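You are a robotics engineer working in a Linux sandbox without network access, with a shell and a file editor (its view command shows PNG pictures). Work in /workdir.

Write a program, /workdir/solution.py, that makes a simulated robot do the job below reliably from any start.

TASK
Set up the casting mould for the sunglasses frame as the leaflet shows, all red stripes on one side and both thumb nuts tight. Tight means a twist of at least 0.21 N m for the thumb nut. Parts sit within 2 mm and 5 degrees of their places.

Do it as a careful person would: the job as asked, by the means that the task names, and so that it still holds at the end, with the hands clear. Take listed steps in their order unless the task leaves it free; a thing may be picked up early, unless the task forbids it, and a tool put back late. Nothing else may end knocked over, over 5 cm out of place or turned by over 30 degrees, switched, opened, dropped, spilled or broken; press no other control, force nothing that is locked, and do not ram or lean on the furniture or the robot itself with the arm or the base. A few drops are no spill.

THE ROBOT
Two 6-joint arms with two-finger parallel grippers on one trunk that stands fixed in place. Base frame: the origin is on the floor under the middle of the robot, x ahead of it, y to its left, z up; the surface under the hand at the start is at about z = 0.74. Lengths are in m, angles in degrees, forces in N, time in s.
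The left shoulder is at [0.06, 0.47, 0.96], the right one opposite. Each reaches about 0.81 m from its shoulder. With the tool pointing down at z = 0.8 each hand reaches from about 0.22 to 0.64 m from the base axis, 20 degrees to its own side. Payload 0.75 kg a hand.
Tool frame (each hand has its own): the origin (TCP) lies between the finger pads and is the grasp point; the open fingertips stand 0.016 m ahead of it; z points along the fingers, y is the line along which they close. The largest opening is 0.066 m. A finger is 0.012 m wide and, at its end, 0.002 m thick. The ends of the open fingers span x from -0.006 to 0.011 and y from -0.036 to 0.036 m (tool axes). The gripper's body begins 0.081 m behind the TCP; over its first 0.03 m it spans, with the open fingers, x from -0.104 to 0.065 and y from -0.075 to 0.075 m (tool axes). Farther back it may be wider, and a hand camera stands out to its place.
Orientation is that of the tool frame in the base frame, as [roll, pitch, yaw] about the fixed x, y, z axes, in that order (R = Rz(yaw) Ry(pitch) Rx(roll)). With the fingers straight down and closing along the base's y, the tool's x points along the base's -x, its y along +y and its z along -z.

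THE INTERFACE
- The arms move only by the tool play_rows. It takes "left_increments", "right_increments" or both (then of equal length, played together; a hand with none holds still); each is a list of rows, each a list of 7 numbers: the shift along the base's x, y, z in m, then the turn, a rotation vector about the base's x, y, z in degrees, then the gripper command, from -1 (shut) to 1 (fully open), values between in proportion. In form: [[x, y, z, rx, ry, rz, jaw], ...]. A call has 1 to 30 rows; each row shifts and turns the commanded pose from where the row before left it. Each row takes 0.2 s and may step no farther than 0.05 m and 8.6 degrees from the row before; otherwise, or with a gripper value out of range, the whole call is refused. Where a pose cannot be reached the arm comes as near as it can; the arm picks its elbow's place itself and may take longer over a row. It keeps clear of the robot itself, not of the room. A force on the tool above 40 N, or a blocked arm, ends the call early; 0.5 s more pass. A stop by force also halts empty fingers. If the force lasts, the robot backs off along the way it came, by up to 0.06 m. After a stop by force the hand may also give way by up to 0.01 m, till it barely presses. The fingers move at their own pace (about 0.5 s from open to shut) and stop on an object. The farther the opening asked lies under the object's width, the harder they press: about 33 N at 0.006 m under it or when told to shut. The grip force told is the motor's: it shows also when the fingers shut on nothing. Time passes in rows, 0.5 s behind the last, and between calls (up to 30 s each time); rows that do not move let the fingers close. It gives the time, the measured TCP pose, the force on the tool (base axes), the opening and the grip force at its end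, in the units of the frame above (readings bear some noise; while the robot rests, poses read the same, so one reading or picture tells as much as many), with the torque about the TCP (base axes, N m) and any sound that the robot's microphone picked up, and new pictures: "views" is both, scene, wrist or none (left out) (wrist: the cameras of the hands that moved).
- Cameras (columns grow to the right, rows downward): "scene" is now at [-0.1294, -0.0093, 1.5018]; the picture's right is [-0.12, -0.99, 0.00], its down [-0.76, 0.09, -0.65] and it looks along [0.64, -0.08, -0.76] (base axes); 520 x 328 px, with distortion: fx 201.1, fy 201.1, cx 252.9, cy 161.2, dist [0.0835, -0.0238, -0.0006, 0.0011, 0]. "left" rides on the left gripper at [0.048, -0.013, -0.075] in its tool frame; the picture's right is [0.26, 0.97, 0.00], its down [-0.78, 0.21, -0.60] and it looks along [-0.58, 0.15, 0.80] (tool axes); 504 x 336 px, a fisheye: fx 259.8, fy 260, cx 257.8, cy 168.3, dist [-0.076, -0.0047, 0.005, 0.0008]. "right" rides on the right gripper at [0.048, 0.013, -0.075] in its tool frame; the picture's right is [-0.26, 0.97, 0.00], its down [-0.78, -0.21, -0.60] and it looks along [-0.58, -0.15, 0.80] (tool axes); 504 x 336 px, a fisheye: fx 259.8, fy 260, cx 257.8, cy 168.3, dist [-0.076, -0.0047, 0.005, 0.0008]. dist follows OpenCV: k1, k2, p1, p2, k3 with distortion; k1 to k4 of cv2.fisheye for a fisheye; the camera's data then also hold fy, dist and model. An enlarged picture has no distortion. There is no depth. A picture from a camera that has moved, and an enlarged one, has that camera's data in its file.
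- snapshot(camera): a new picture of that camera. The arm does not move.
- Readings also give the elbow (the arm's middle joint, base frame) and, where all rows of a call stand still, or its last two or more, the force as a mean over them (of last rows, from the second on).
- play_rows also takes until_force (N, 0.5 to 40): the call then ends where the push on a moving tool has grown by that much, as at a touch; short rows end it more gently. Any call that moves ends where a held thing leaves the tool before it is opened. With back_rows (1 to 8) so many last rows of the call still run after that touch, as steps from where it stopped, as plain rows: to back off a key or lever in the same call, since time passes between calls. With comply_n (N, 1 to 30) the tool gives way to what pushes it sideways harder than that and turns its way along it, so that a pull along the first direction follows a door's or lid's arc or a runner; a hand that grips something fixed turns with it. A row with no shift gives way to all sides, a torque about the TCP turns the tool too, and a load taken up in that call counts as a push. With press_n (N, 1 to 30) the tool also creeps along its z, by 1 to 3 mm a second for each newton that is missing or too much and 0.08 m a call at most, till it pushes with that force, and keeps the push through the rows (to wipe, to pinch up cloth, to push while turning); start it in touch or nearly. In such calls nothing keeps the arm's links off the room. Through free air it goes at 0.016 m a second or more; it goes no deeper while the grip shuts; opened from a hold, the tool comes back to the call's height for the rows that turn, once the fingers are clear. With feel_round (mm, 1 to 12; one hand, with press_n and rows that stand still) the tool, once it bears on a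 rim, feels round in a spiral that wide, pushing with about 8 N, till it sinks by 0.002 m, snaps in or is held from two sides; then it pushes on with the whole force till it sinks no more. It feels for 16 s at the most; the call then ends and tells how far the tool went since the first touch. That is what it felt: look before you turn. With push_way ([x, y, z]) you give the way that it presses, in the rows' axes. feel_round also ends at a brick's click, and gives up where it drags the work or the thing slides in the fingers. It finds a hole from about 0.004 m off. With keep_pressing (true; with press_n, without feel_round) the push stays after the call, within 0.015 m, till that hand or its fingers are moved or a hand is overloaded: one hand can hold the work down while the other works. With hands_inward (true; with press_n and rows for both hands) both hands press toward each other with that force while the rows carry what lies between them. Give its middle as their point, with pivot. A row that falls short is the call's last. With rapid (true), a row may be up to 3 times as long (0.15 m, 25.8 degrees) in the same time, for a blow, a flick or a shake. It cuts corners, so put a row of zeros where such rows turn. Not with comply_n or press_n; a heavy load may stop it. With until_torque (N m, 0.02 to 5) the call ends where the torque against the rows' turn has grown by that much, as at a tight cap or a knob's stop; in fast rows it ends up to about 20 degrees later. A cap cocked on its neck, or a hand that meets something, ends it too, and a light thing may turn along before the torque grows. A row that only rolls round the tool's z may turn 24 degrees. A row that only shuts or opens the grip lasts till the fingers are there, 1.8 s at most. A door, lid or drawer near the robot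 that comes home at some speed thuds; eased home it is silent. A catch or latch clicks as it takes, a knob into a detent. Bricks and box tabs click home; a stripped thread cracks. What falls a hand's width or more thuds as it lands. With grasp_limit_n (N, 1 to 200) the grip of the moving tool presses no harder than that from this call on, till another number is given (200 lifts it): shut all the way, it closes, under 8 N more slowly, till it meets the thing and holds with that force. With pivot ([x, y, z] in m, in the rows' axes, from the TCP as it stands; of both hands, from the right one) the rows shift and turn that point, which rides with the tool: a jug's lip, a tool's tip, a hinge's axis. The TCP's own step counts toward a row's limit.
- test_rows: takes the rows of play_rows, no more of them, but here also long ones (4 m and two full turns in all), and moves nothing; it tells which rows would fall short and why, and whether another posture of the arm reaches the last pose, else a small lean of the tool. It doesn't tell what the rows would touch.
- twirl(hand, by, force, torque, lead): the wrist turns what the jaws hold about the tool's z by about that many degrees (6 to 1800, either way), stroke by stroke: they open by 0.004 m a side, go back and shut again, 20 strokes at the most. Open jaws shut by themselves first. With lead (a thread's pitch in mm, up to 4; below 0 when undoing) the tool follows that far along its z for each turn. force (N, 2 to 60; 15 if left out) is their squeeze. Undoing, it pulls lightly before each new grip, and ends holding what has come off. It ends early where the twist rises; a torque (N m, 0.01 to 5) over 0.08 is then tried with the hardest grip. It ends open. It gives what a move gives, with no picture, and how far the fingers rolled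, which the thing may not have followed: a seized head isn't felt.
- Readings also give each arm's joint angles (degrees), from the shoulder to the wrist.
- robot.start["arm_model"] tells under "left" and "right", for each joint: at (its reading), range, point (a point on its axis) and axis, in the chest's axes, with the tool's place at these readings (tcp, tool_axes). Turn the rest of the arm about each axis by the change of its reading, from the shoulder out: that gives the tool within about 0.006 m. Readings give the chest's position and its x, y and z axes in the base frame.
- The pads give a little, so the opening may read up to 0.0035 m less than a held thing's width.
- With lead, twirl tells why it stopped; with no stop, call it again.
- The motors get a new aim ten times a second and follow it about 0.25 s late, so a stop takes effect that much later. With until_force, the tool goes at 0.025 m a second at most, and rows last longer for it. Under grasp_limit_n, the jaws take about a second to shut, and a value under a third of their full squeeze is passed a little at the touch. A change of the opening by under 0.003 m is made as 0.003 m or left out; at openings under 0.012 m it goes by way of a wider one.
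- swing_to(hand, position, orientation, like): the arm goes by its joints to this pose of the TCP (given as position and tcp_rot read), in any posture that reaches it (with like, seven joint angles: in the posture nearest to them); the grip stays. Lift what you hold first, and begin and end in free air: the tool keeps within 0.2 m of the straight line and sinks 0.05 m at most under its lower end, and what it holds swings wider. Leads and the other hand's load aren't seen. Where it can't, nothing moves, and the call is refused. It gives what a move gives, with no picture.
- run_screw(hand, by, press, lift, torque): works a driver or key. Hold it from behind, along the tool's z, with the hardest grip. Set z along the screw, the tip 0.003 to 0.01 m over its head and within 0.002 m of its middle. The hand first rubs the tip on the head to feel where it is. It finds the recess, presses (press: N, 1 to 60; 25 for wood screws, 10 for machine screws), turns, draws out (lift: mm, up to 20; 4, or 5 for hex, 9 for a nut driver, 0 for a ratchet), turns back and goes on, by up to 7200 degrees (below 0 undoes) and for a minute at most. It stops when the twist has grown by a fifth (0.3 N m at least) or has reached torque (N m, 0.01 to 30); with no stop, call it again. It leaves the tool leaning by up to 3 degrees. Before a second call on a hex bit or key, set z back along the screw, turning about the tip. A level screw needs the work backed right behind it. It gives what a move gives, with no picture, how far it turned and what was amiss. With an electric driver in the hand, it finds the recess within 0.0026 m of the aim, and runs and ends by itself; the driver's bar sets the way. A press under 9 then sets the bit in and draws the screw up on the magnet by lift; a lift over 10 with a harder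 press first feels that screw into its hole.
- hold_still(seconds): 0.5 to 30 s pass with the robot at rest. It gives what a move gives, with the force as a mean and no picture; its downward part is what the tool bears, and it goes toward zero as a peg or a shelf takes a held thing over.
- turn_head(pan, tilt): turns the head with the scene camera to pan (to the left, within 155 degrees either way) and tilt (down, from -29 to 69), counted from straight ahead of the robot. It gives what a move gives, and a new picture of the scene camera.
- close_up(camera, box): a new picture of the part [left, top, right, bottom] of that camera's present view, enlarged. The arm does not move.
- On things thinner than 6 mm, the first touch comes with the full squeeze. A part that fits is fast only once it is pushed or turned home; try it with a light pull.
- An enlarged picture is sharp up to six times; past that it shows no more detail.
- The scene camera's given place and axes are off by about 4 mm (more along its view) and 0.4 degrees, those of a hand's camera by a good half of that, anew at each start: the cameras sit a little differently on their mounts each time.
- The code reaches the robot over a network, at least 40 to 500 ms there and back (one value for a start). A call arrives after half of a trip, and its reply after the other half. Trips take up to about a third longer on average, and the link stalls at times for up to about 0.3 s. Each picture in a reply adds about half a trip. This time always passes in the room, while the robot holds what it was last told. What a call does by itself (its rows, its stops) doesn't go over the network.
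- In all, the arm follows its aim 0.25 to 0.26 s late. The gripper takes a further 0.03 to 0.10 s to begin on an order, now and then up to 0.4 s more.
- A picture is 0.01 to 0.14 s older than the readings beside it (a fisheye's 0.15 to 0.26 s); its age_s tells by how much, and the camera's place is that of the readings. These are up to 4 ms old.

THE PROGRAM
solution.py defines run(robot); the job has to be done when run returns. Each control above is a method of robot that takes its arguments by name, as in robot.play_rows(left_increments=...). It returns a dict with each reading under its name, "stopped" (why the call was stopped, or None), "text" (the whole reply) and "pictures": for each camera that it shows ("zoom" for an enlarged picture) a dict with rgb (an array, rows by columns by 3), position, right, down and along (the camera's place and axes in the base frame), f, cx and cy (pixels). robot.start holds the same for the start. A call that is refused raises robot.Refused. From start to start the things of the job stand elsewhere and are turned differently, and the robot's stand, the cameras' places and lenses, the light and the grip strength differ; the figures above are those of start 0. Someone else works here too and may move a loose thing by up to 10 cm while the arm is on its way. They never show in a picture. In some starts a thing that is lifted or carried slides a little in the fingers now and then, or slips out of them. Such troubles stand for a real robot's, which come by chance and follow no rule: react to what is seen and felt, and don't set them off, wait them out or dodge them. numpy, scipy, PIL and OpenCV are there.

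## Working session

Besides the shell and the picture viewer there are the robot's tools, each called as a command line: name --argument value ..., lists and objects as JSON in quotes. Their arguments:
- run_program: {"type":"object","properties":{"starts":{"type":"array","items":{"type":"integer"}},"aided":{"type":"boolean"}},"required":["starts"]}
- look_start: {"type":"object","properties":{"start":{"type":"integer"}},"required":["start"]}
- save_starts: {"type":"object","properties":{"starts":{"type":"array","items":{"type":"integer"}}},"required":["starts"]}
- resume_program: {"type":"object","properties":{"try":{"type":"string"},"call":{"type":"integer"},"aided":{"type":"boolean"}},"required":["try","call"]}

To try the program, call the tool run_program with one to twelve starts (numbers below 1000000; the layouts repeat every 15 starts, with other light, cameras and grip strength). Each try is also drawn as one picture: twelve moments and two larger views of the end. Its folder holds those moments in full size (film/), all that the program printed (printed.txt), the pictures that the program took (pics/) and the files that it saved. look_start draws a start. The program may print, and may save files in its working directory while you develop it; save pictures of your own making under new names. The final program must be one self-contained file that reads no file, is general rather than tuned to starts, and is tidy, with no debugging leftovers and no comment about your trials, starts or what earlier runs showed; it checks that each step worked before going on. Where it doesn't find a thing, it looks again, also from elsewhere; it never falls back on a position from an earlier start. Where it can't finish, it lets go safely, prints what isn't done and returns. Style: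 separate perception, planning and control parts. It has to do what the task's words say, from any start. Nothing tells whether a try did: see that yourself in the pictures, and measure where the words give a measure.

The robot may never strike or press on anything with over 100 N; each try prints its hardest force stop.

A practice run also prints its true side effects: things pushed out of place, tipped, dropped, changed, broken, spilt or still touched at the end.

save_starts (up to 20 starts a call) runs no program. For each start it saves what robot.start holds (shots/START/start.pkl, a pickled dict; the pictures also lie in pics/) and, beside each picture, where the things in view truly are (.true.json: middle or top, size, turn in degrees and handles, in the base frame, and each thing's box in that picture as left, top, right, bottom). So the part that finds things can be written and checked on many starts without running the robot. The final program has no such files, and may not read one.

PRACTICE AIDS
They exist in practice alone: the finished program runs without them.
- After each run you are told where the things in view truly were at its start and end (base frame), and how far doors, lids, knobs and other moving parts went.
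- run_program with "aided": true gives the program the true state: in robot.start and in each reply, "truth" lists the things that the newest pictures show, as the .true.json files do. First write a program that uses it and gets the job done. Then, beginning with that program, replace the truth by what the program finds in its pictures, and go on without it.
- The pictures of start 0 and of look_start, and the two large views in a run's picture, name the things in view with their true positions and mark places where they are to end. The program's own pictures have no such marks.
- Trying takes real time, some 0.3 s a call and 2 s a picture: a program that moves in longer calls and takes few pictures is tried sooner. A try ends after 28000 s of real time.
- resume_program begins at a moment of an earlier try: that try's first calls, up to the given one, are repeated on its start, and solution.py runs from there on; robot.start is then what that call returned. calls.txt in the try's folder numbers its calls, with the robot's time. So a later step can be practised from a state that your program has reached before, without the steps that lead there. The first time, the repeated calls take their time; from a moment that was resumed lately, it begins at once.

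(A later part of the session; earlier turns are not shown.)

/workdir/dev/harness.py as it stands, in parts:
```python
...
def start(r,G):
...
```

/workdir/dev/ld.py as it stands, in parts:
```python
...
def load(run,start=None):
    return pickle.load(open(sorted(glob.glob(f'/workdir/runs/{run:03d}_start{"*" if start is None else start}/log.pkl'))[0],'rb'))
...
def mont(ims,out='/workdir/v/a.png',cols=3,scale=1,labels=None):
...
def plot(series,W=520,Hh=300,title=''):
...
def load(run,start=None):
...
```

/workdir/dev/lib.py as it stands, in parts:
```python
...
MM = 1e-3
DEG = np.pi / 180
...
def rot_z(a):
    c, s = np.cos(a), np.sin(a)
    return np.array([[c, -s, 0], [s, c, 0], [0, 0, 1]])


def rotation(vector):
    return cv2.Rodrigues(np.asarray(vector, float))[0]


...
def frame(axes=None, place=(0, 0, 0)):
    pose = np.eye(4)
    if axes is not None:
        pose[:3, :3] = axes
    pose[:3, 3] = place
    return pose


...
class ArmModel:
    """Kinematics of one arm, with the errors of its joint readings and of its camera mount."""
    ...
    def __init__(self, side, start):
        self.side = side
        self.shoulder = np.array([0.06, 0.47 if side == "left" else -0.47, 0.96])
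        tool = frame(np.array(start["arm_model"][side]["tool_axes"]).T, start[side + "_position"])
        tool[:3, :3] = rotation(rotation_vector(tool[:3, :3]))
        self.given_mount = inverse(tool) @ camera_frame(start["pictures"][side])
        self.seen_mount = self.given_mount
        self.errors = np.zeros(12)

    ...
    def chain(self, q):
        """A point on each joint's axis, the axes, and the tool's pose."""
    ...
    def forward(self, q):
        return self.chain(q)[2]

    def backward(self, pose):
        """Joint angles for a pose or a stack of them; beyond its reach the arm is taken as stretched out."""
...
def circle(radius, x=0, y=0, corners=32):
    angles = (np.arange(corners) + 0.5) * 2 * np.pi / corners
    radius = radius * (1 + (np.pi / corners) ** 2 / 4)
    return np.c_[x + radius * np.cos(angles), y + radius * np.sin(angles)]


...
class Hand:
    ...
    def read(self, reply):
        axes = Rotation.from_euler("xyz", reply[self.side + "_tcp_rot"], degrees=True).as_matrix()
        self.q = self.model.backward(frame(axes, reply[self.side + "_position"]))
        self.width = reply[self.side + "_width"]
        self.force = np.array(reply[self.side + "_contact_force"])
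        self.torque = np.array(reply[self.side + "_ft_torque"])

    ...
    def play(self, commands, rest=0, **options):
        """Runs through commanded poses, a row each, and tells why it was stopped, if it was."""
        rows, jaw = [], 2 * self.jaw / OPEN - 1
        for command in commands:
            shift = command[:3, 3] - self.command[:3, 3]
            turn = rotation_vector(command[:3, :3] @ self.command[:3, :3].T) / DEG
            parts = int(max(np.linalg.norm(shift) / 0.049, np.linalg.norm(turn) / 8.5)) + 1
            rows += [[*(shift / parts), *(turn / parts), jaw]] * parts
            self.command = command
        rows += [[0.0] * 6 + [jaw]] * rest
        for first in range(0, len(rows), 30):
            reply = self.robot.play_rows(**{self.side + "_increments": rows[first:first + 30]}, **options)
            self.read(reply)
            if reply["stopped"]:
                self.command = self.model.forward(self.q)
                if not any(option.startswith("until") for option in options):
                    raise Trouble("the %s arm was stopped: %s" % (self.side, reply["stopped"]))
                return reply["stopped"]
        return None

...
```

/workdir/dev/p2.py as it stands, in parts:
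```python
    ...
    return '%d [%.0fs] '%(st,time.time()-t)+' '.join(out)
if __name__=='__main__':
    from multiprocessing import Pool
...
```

```bash
cd /workdir && cat > dev/nl.sh <<'EOF'
#!/bin/bash
# nl.sh run start from to [pattern to drop]
awk -v a=$3 -v b=$4 'match($0,/^\[[0-9]+/){n=substr($0,2,RLENGTH-1)+0} n>=a&&n<=b' /workdir/runs/$(printf %03d $1)_start$2/notes.txt | grep -Ev "${5:-nudge|STATE| hold | take [a-z ]+ sup|  seat |  mould }" | sed -E 's/^\[([0-9]+)\|[0-9|]+\] */\1 /; s/ +/ /g; s/\[ /[/g; s/ \]/]/g' | cut -c1-${W:-170}
EOF
chmod +x dev/nl.sh; dev/nl.sh 15 0 410 999; echo; dev/nl.sh 15 2 83 999 'STATE| hold '; echo;  dev/nl.sh 15 4 180 999; echo; dev/nl.sh 15 3 255 999
```

```text
410 fit take mm [-4.67 1.55 1.14] deg [0.3 0.54 0.28] sup 0.79 n 3774
416 pinch cover plate [0.93 0.81 0.31] [0.57 0. 0.27]
420 fit check_hold mm [0.32 0.21 0.4] deg [0.28 0.1 0.38] sup 0.72 n 3179
420 replan cover plate left cost 0.98 w60 final True lean 39>39 q [-41. 61. 52. -42. 48. -106.] end [488. -42. 768.]
425 fit check_hold mm [-0.08 -0.03 -0.05] deg [-0.12 0. -0.06] sup 0.71 n 3180
425 fit sight_mould mm [-0.65 -0.29 0.85] deg [-0.31 0.3 -0.29] sup 0.75 n 1638
425 receiver sup 0.83 n 615
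428 near [0.85 -0.27 -0.98] [0.01 -0.16 0.04]
429 near [0.76 -0.07 0.82] [0.01 -0.01 0.21]
430 near [-1.63 1.42 -1.77] [0.33 0.45 -0.07]
431 sink 36.5 [0.87 -0.48 37.53] [-0.08 0.08 0.04]
432 sink 27.5 [-0.18 0.38 28.27] [0.12 0.38 0.18]
433 sink 18.3 [-0.54 0.71 20.23] [0.23 0.45 0.12]
434 sink 10.2 [-0.26 0.72 12.82] [0.23 0.45 0.11]
435 sink 2.8 [0.62 -0.38 8.41] [-0.18 0.24 -0.1]
436 sink -1.6 [0.8 -0.65 8.18] [-0.48 0.32 -0.07]
437 sink -1.6 [0.8 -0.78 8.21] [-0.58 0.33 -0.07]
438 sink -1.6 [0.74 -0.78 8.21] [-0.58 0.25 -0.01]
439 sink -1.6 [0.96 -0.73 8.06] [-0.38 0.09 -0.08]
440 sink -1.6 [0.86 -0.71 8.04] [-0.28 0.09 -0.08]
441 sink -1.6 [0.86 -0.73 8.06] [-0.38 0.09 -0.08]
442 sink -1.6 [0.77 -0.68 8.12] [-0.18 0.08 -0.07]
443 sink -1.6 [0.56 -1.08 7.49] [-1.3 -0.4 -0.13]
444 sink -1.6 [0.5 -1.03 7.55] [-1.11 -0.49 -0.07]
445 sink -1.6 [0.43 -1.13 7.45] [-1.11 -0.49 0.03]
446 sink -1.6 [0.74 -1.31 7.32] [-1.41 -0.63 -0.04]
447 sink -1.6 [0.61 -1.33 7.44] [-1.51 -0.62 -0.14]
448 sink -1.6 [0.72 -1.31 7.42] [-1.42 -0.7 -0.18]
448 Traceback (most recent call last):
 File "/workdir/dev/rec.py", line 28, in guarded
 try: body(r)
 ~~~~^^^
 File "solution.py", line 1795, in <lambda>
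 def run(robot): guarded(robot,lambda r:body(harness.start(r,globals()),r))
 ~~~~^^^^^^^^^^^^^^^^^^^^^^^^^^^^^^
 File "solution.py", line 1803, in body
 while not J.bring(kind,J.seat(place)): pass
 ~~~~~~~^^^^^^^^^^^^^^^^^^^^
 File "solution.py", line 1753, in bring
 self.insert(move.end)
 ~~~~~~~~~~~^^^^^^^^^^
 File "solution.py", line 1699, in insert
 self.sink(hand, load.tool_at(seen @ seat), tip, kind)
 ~~~~~~~~~^^^^^^^^^^^^^^^^^^^^^^^^^^^^^^^^^^^^^^^^^^^^
 File "solution.py", line 1721, in sink
 raise Trouble("the %s does not go into its place" % kind.name)
<run_path>.Trouble: the cover plate does not go into its place

448 end

85 [('cavity plate', [392.0, 244.0, 766.0], np.float64(1.0), 0), ('cover plate', [489.0, 259.0, 765.0], np.float64(1.0), 0), ('clamp bar', [569.0, 271.0, 763.0], np.float
85 step 0 core pin [35, 0, 6]
85 plan core pin right cost 0.61 w8 final True lean 5>5 q [42. 54. 56. 1. 65. 17.] end [481. -79. 746.]
87 fit take mm [0.87 -0.07 0.14] deg [0.17 -0.05 0.25] sup 0.74 n 152
87 take core pin sup 0.74 n 152
89 nudge z41.7 err [2.7 -0.91 1.8] [-0. -0.66 -0.25] dq [-0.09 1.17 -0.13] F [-11. -1. 4.] w14.0
90 nudge z32.7 err [1.43 -0.06 0.17] [0.15 -0.07 -0.03] dq [-0.02 1.18 -0.05] F [-10. -2. 4.] w14.0
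91 nudge z25.7 err [0.2 0.02 -0.34] [0.07 0.37 0.07] dq [0.01 0.83 -0.04] F [-13. -2. 3.] w14.0
92 nudge z22.2 err [-1.06 -0.11 -1.55] [-0.02 0.8 0.06] dq [-0.01 0.56 -0.1] F [-17. -3. 5.] w14.0
93 nudge z19.7 err [-0.74 -0.17 0.96] [-0.05 0.71 0.06] dq [0.01 -0. 0.01] F [-16. -3. 4.] w14.0
94 nudge z19.7 err [-0.53 -0.08 1.05] [0.05 0.68 0.06] dq [-0.03 0. -0.02] F [-14. -4. 3.] w14.0
94 pinch core pin [-0.5 -0.17 1.05] [0.05 0.68 0.06]
97 fit check_hold mm [0.12 0.57 -0.32] deg [0.6 0.06 -0.06] sup 0.78 n 69
97 replan core pin right cost 0.60 w8 final True lean 4>4 q [42. 55. 55. 1. 66. 16.] end [481. -79. 746.]
99 nudge z30.0 err [4.56 0.08 4.33] [0.4 -0.75 0.04] dq [0.01 1.18 -1.18] F [-8. -7. 4.] w6.8
100 nudge z24.0 err [-1.21 -0.05 -1.98] [-0.75 0.47 -0.] dq [0. 1.26 -0.09] F [-13. -12. 2.] w6.8
102 fit check_hold mm [0.01 -0.01 0.09] deg [-0.22 -0.04 0.03] sup 0.75 n 140
102 fit sight_mould mm [0.2 -0.24 -0.16] deg [0.13 -0.09 -0.07] sup 0.77 n 918
102 mould sup 0.77 n 918
102 receiver sup 0.77 n 918
103 nudge z19.3 err [-2.23 0.5 -1.91] [-0.94 0.95 0.06] dq [0.01 0.55 -0.2] F [-17. -16. 4.] w6.8
103 near [-1.99 -1.13 -1.91] [-0.94 0.95 0.06]
104 nudge z17.0 err [0.35 -0.16 0.5] [-0.63 0.33 0.08] dq [0.01 -0.05 0.1] F [-15. -14. 2.] w6.8
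104 near [0.37 0.12 0.5] [-0.63 0.33 0.08]
105 nudge z15.5 err [2.31 0.02 1.19] [-0.27 0.06 0.1] dq [-0.02 0.12 -0.06] F [-7. -7. 4.] w6.8
105 near [1.7 1.56 1.19] [-0.27 0.06 0.1]
106 nudge z8.3 err [4.06 0.3 6.6] [-0.03 -0.17 -0.28] dq [0.03 0.27 -0.17] F [0. -1. 11.] w6.8
106 sink 2.5 [2.81 2.96 9.1] [-0.03 -0.17 -0.28]
107 nudge z8.3 err [3.05 -0.54 6.68] [0. -0.03 0.02] dq [-0.03 0.07 -0.17] F [-3. -3. 8.] w6.8
107 sink 2.5 [2.62 3.15 9.18] [0. -0.03 0.02]
108 nudge z8.3 err [6.36 -1.2 6.19] [0.27 -0.34 0.04] dq [-0.04 0.02 0.09] F [10. 9. 16.] w6.8
108 sink 2.5 [4.09 3.84 8.69] [0.27 -0.34 0.04]
109 nudge z8.3 err [8.86 0.43 6.41] [0.54 -0.88 0.06] dq [0.07 -0.16 0.31] F [16. 14. 14.] w6.8
109 sink 2.5 [5.39 5.06 8.91] [0.54 -0.88 0.06]
110 nudge z8.3 err [5.79 1.49 6.18] [0.49 -0.34 0.06] dq [-0.15 0.01 0.01] F [10. 10. 10.] w6.8
110 sink 2.5 [4.18 3.77 8.68] [0.49 -0.34 0.06]
111 nudge z8.3 err [3.72 0.54 5.98] [0.45 -0.26 -0.24] dq [-0.01 -0.03 0.1] F [14. 14. 14.] w6.8
111 sink 2.5 [3.83 3.36 8.48] [0.45 -0.26 -0.24]
112 nudge z8.3 err [2.35 -2.17 5.89] [0.28 -0.35 -0.35] dq [0.08 -0.17 0.34] F [10. 6. 13.] w6.8
112 sink 2.5 [3.2 2.77 8.39] [0.28 -0.35 -0.35]
113 nudge z8.3 err [4.16 -2.65 5.8] [0.15 -0.3 -0.16] dq [0.05 0.01 -0.] F [3. 0. 10.] w6.8
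113 sink 2.5 [2.68 2.57 8.3] [0.15 -0.3 -0.16]
114 nudge z8.3 err [7.57 -0.84 5.8] [0.41 -0.61 0.16] dq [0.04 -0.05 0.12] F [-1. -2. 11.] w6.8
114 sink 2.5 [3.44 3.85 8.3] [0.41 -0.61 0.16]
115 nudge z8.3 err [7.41 1.59 5.73] [0.19 -0.83 0.05] dq [0.13 -0.1 0.21] F [1. 0. 10.] w6.8
115 sink 2.5 [3.19 3.65 8.23] [0.19 -0.83 0.05]
116 nudge z8.3 err [4.01 3.12 5.77] [0.53 -0.2 0.18] dq [-0.3 -0.18 0.33] F [5. 7. 11.] w6.8
116 sink 2.5 [2.1 2.48 8.27] [0.53 -0.2 0.18]
117 nudge z8.3 err [1.84 2.54 5.77] [0.54 -0.21 -0.02] dq [-0.02 0.05 -0.11] F [3. 4. 12.] w6.8
117 sink 2.5 [2.4 2.49 8.27] [0.54 -0.21 -0.02]
118 nudge z8.3 err [3.2 -0.15 5.09] [0.9 -0.7 -0.19] dq [-0.03 0.09 0.] F [12. 12. 13.] w6.8
118 sink 2.5 [4.67 3.77 7.59] [0.9 -0.7 -0.19]
118 Traceback (most recent call last):
 File "/workdir/dev/rec.py", line 28, in guarded
 try: body(r)
 ~~~~^^^
 File "solution.py", line 1795, in <lambda>
 def run(robot): guarded(robot,lambda r:body(harness.start(r,globals()),r))
 ~~~~^^^^^^^^^^^^^^^^^^^^^^^^^^^^^^
 File "solution.py", line 1803, in body
 while not J.bring(kind,J.seat(place)): pass
 ~~~~~~~^^^^^^^^^^^^^^^^^^^^
 File "solution.py", line 1753, in bring
 self.insert(move.end)
 ~~~~~~~~~~~^^^^^^^^^^
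 File "solution.py", line 1699, in insert
 self.sink(hand, load.tool_at(seen @ seat), tip, kind)
 ~~~~~~~~~^^^^^^^^^^^^^^^^^^^^^^^^^^^^^^^^^^^^^^^^^^^^
 File "solution.py", line 1721, in sink
 raise Trouble("the %s does not go into its place" % kind.name)
<run_path>.Trouble: the core pin does not go into its place

118 end

180 sink 4.4 [-1.61 -0.96 3.81] [-0.15 -0.01 0.05]
181 sink -2.5 [-0.89 -0.96 0.31] [-0.15 -0.1 -0.09]
186 fit check_seat mm [0.4 -0.62 1.26] deg [0. 0.34 -0.2] sup 0.77 n 2630
186 TRUTH [('cavity plate', [480.0, -45.0, 761.0]), ('cover plate', [481.0, 248.0, 765.0])]
186 step 3 blue lens core [-35, 0, 18]
186 plan blue lens core right cost 0.78 w38 final True lean 20>20 q [41. 57. 52. 20. 59. 120.] end [481. -12. 758.]
189 fit take mm [1.67 1.3 -0.04] deg [0. 0.16 -1.54] sup 0.09 n 385
189 Traceback (most recent call last):
 File "/workdir/dev/rec.py", line 28, in guarded
 try: body(r)
 ~~~~^^^
 File "solution.py", line 1795, in <lambda>
 def run(robot): guarded(robot,lambda r:body(harness.start(r,globals()),r))
 ~~~~^^^^^^^^^^^^^^^^^^^^^^^^^^^^^^
 File "solution.py", line 1803, in body
 while not J.bring(kind,J.seat(place)): pass
 ~~~~~~~^^^^^^^^^^^^^^^^^^^^
 File "solution.py", line 1747, in bring
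 self.take(thing, move)
 ~~~~~~~~~^^^^^^^^^^^^^
 File "solution.py", line 1624, in take
 self.lose(thing)
 ~~~~~~~~~^^^^^^^
 File "solution.py", line 1732, in lose
 raise Trouble("the %s is not where it was" % thing.kind.name)
<run_path>.Trouble: the blue lens core is not where it was

189 end

256 fit check_hold mm [0.5 0.73 0.18] deg [0.08 0.03 0.08] sup 0.68 n 393
256 replan yellow lens core right cost 0.60 w38 final True lean 5>5 q [41. 53. 57. 4. 67. 129.] end [479. -78. 758.]
261 fit check_hold mm [0.07 0.04 -0.17] deg [0.11 0.14 -0.07] sup 0.65 n 790
261 fit sight_mould mm [-0.23 0.34 0.64] deg [-0.1 -1.48 0.09] sup 0.65 n 1537
261 receiver cavity plate sup 0.68 n 815
262 near [-0.03 0.14 1.14] [-0.77 1.5 -0.35]
263 near [-0.4 -0.66 0.42] [-0.98 1.59 -0.05]
264 near [-0.51 -0.01 1.23] [-0.88 1.59 -0.05]
265 sink 10.5 [-0.97 -0.94 6.56] [-0.77 1.1 0.03]
266 sink -2.5 [1.14 0.13 -0.01] [0.15 0.23 0.07]
270 fit check_seat mm [0.33 0.21 -0.34] deg [-0.53 1.25 -0.04] sup 0.77 n 386
270 TRUTH [('blue lens core', [479.0, -10.0, 769.0]), ('yellow lens core', [478.0, -79.0, 769.0]), ('nose core', [498.0, -409.0, 763.0]), ('core pin', [479.0, -80.0, 760.
270 step 5 hinge insert [-68, 11, 18]
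270 plan hinge insert right cost 1.70 w10 final True lean 35>35 q [41. 60. 51. 34. 50. -68.] end [491. 25. 758.]
272 fit take mm [0.43 0.45 0.36] deg [-0.03 -0.03 -0.17] sup 0.71 n 136
279 pinch hinge insert [3.06 2.11 3.88] [0.52 -1.2 0.14]
280 Traceback (most recent call last):
 File "/workdir/dev/rec.py", line 28, in guarded
 try: body(r)
 ~~~~^^^
 File "solution.py", line 1795, in <lambda>
 def run(robot): guarded(robot,lambda r:body(harness.start(r,globals()),r))
 ~~~~^^^^^^^^^^^^^^^^^^^^^^^^^^^^^^
 File "solution.py", line 1803, in body
 while not J.bring(kind,J.seat(place)): pass
 ~~~~~~~^^^^^^^^^^^^^^^^^^^^
 File "solution.py", line 1747, in bring
 self.take(thing, move)
 ~~~~~~~~~^^^^^^^^^^^^^
 File "solution.py", line 1635, in take
 raise Trouble("the fingers missed the %s" % thing.kind.name)
<run_path>.Trouble: the fingers missed the hinge insert

280 end
```

```bash
cd /workdir && dev/nl.sh 15 3 270 279 STATE; dev/nl.sh 15 0 433 438 'STATE|sink'; ls runs/015_start0/film; cd dev; python3 -c "
from ld import *
import glob
g=lambda p:cv2.imread(sorted(glob.glob(p))[-1])[...,::-1]
a=g('../runs/015_start0/dbg_0425_sight*');b=g('../runs/015_start3/dbg_0272*');c=g('../runs/015_start0/film/*')
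print(c.shape)
mont([a[:,:504],a[:,504:],b,cv2.resize(c,(504,int(504*c.shape[0]/c.shape[1])))],cols=2)"
```

```text
270 fit check_seat mm [0.33 0.21 -0.34] deg [-0.53 1.25 -0.04] sup 0.77 n 386
270 seat yellow lens core sup 0.77 n 386
270 TRUTH [('blue lens core', [479.0, -10.0, 769.0]), ('yellow lens core', [478.0, -79.0, 769.0]), ('nose core', [498.0, -409.0, 763.0]), ('core pin', [479.0, -80.0, 760.
270 step 5 hinge insert [-68, 11, 18]
270 plan hinge insert right cost 1.70 w10 final True lean 35>35 q [41. 60. 51. 34. 50. -68.] end [491. 25. 758.]
272 fit take mm [0.43 0.45 0.36] deg [-0.03 -0.03 -0.17] sup 0.71 n 136
272 take hinge insert sup 0.71 n 136
274 nudge z44.9 err [-1.66 -0.96 0.69] [0.48 -0.55 -0.12] dq [-0.04 -0.41 2.27] F [20. 15. -6.] w15.8
275 nudge z35.9 err [-0.5 0.22 0.94] [1.51 -1.07 0.38] dq [0. -0.03 1.45] F [19. 13. -6.] w15.8
276 nudge z28.9 err [-1. -0.27 2.33] [1.84 -1.64 0.38] dq [-0.03 -0.08 1.21] F [15. 12. -4.] w15.8
277 nudge z25.4 err [1.13 0.69 2.67] [0.59 -0.7 0.2] dq [0.23 2.3 -3.52] F [-19. -14. 3.] w15.8
278 nudge z22.9 err [7.88 0.28 5.37] [1.35 -2. 0.2] dq [-0. 0.33 -1.01] F [8. 6. 2.] w15.8
279 nudge z22.9 err [3.71 -0.04 3.88] [0.52 -1.2 0.14] dq [0.03 0.21 0.21] F [5. 3. 4.] w15.8
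279 pinch hinge insert [3.06 2.11 3.88] [0.52 -1.2 0.14]
433 nudge z46.9 err [-0.87 0.19 1.96] [0.23 0.45 0.12] dq [0. 0.78 0.01] F [-14. 13. 4.] w59.2
434 nudge z38.9 err [-0.66 0.38 2.59] [0.23 0.45 0.11] dq [0.02 0.82 -0.16] F [-17. 15. 6.] w59.2
435 nudge z31.5 err [0.72 0.12 5.59] [-0.18 0.24 -0.1] dq [0.06 0.72 -0.36] F [-10. 10. 7.] w59.2
436 nudge z27.1 err [1.03 0.02 9.77] [-0.48 0.32 -0.07] dq [0.07 0.07 0.05] F [-10. 11. 11.] w59.2
437 nudge z27.1 err [2.08 -1.22 9.79] [-0.58 0.33 -0.07] dq [0.01 -0. 0.05] F [2. 1. 10.] w59.2
438 nudge z27.1 err [2.45 0.45 9.8] [-0.58 0.25 -0.01] dq [-0.03 -0.09 0.19] F [-12. 13. 10.] w59.2
00_0s.png
01_15s.png
02_53s.png
03_81s.png
04_122s.png
05_196s.png
06_280s.png
07_353s.png
08_493s.png
09_611s.png
10_794s.png
11_876s.png
(400, 640, 3)
```

View /workdir/v/a.png

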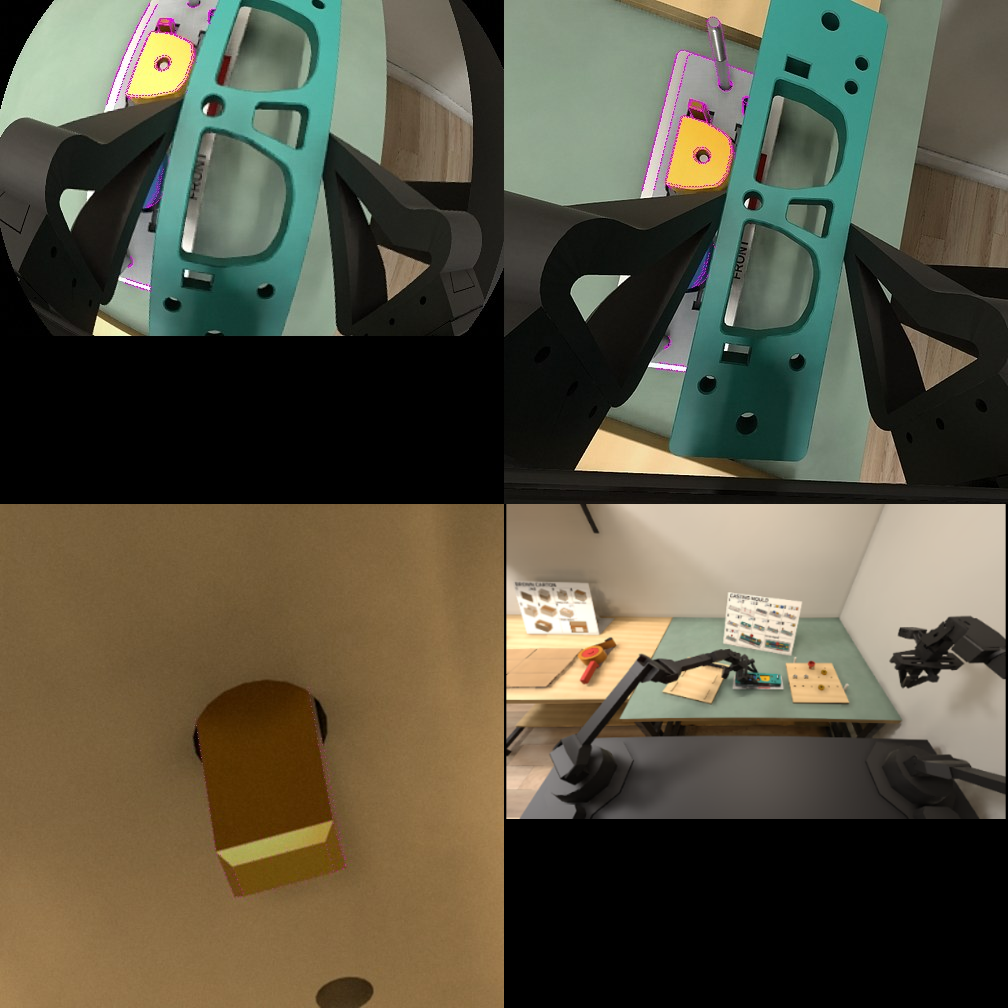

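```bash
cd /workdir/dev && cat > j1.py <<'EOF'
from ld import *; from lib import *
import sys
def series(run,st,side):
    L=load(run,st);S=pickle.load(open(f'/workdir/shots/{st%15}/start.pkl','rb'));m=ArmModel(side,S);s0=L[0]['r']
    pose=lambda r:frame(Rotation.from_euler('xyz',r[side+'_tcp_rot'],degrees=True).as_matrix(),r[side+'_position'])
    C=pose(s0);out=[]
    for n,e in enumerate(L):
        if e['name']!='play_rows' or side+'_increments' not in e['kw']: continue
        R=np.array(e['kw'][side+'_increments'])
        for row in R: C=frame(rotation(row[3:6]*DEG)@C[:3,:3],C[:3,3]+row[:3])
        r=e['r'];q=m.backward(pose(r));p,a,T=m.chain(q);Jm=np.r_[np.cross(a,T[:3,3]-p).T,a.T]
        W=np.r_[r[side+'_contact_force'],r[side+'_ft_torque']]
        out.append(dict(n=n,C=C,q=q,tau=-Jm.T@W,load=m.load(q),rest=int((np.abs(R[::-1,:6]).sum(1)>0).argmax()),fine='goal' in e,rows=len(R),W=W,stopped=r['stopped'],width=r[side+'_width'],e=e,J=Jm))
    return m,out
if __name__=='__main__':
    m,o=series(15,0,'right');o=[x for x in o if x['rest']>=1 and x['n']>113]
    from scipy.optimize import least_squares
    Q=np.array([x['q'] for x in o]);tau=np.array([x['tau'] for x in o]);ld_=np.array([x['load'] for x in o]);C=np.array([x['C'] for x in o])
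    def lead(p):
        D=C.copy();D[:,:3,3]+=p[:3]*MM;D[:,:3,:3]=D[:,:3,:3]@rotation(p[3:6]*DEG);return (m.backward(D)-Q)/DEG
    def res(p): return (lead(p)-p[6:12]*tau+np.r_[0,p[12:16],0]*ld_).ravel()
    p=least_squares(res,np.r_[0,0,7,0,0,0,[.2]*10],loss='soft_l1',f_scale=.05).x;print(p);E=res(p).reshape(-1,6);print(E.std(0),np.median(np.abs(E),0))
    ims=[]
    for j in range(6):
        y=(lead(p)+np.r_[0,p[12:16],0]*ld_)[:,j];im=np.full((300,400,3),255,np.uint8);x=tau[:,j]
        for a,b in zip(x,y): cv2.circle(im,(int(10+380*(a-x.min())/np.ptp(x)),int(290-265*(b-y.min())/np.ptp(y))),2,(200,0,0),-1)
        cv2.putText(im,'j%d tau %.2f..%.2f lead %.2f..%.2f'%(j+1,x.min(),x.max(),y.min(),y.max()),(4,14),0,.45,(0,0,0));ims.append(im)
    ims+=[plot([([x['n'] for x in o],E[:,j])],400,300,'res j%d'%(j+1)) for j in(1,2,4)]
    mont(ims)
EOF
python3 j1.py
```

```text
[-1.922 -0.127  7.04   0.244 -1.227 -0.011  0.078  0.113  0.005  0.036  0.073  0.585  0.102 -0.029  0.448  0.291]
[0.142 0.8   0.452 0.304 0.365 0.364] [0.088 0.192 0.251 0.177 0.215 0.225]
```

View /workdir/v/a.png

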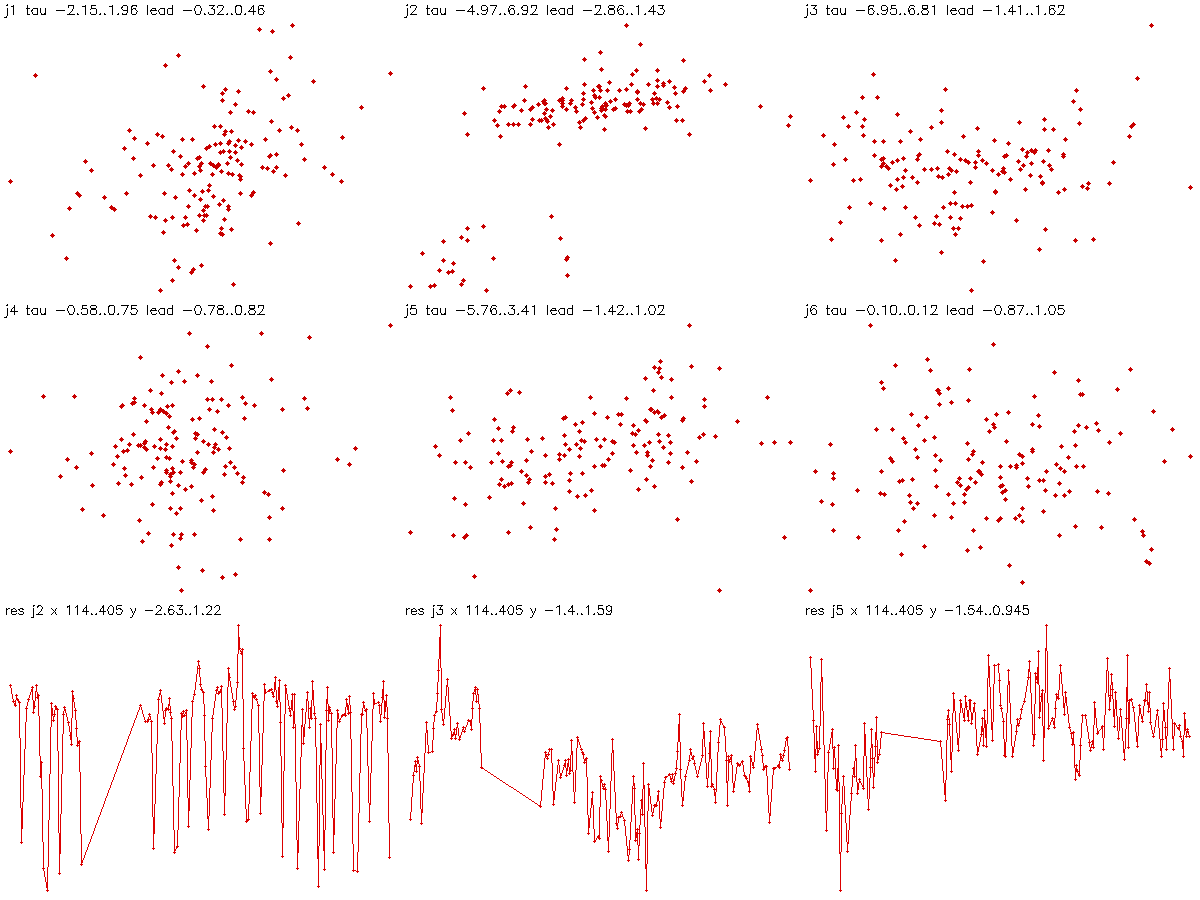

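```bash
cd /workdir/dev && cat > j2.py <<'EOF'
from j1 import *
X=[];Y=[];Z=[];T=[]
for st in(0,3,2,4):
    m,o=series(15,st,'right')
    for a,b in zip(o,o[1:]):
        if a['fine'] and b['fine'] and b['n']==a['n']+1 and abs(b['q'][2]/DEG-55)<8:
            C=m.forward(a['e']['aim']);c0=m.backward(C)
            for row in np.array(b['e']['kw']['right_increments']): C=frame(rotation(row[3:6]*DEG)@C[:3,:3],C[:3,3]+row[:3])
            X.append((m.backward(C)-c0-(b['q']-a['q']))/DEG);R=rot_z(-b['q'][0]);d=b['W']-a['W'];Y.append(np.r_[R@d[:3],R@d[3:]]);Z.append(b['J'][:3].T@-d[:3]);T.append(b['J'][3:].T@-d[3:])
X,Y,Z,T=map(np.array,(X,Y,Z,T));print(len(X),X.std(0),Y.std(0))
A=np.linalg.lstsq(X,Y,rcond=None)[0];print(A.T,(Y-X@A).std(0))
A=np.linalg.lstsq(Y,X,rcond=None)[0];print(A.T,(X-Y@A).std(0))
print(o[40]['e']['r']['text'])
EOF
python3 j2.py
```

```text
112 [0.108 0.368 0.324 0.226 0.417 0.261] [13.96   0.81   2.853  0.11   0.442  0.082]
[[ 0.6   -1.889 19.79  -0.662 13.776 -5.931]
 [-3.877 -0.255  0.216 -0.34   0.078  0.391]
 [-1.446  7.475  3.622  0.205 -2.357 -0.588]
 [ 0.03  -0.016 -0.076 -0.155  0.014  0.041]
 [-0.114  0.107 -0.029  0.031 -0.411 -0.327]
 [-0.008  0.062  0.006  0.074 -0.006 -0.014]] [12.792  0.675  1.709  0.099  0.41   0.076]
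[[-0.    -0.069  0.    -0.044  0.006 -0.227]
 [-0.002 -0.014  0.084  0.431 -0.154  0.548]
 [ 0.006  0.013  0.005 -0.611 -0.094 -0.427]
 [ 0.002 -0.043 -0.01  -0.792  0.054  0.634]
 [ 0.021 -0.001 -0.004  0.368 -0.683  0.927]
 [-0.001  0.037  0.003  0.531 -0.1   -0.713]] [0.093 0.273 0.308 0.197 0.339 0.242]
time: 249.8
left_position: [0.2454, 0.4238, 1.0557]
left_tcp_rot: [178.5, -0.9, -179.8]
left_contact_force: [0.2, -0.6, 0.4]
left_ft_torque: [-0.01, -0.01, -0.02]
left_width: 0.066
left_grasp_force: 0.0
left_joint angles: [15.3, -31.2, 0.0, 119.7, -1.2, 92.8, 15.4]
left_elbow: [-0.041, 0.498, 1.247]
right_position: [0.475, -0.0831, 0.7827]
right_tcp_rot: [-179.5, -3.2, 2.9]
right_contact_force: [6.7, 4.6, 3.4]
right_ft_torque: [-0.05, -0.15, -0.01]
right_width: 0.0067
right_grasp_force: 33.4
right_joint angles: [43.6, 53.8, 0.0, 57.0, -1.8, 66.4, -138.7]
right_elbow: [0.2611, -0.279, 1.0888]
right joints allow a turn about the tool's z of: [310.0, -30.0]
chest position: [0.0, 0.0002, 0.96]
chest axes: [[1.0, 0.0, -0.0001], [0.0, 1.0, -0.0001], [0.0001, 0.0001, 1.0]]
head pan, tilt: [0.0, 44.0]
```

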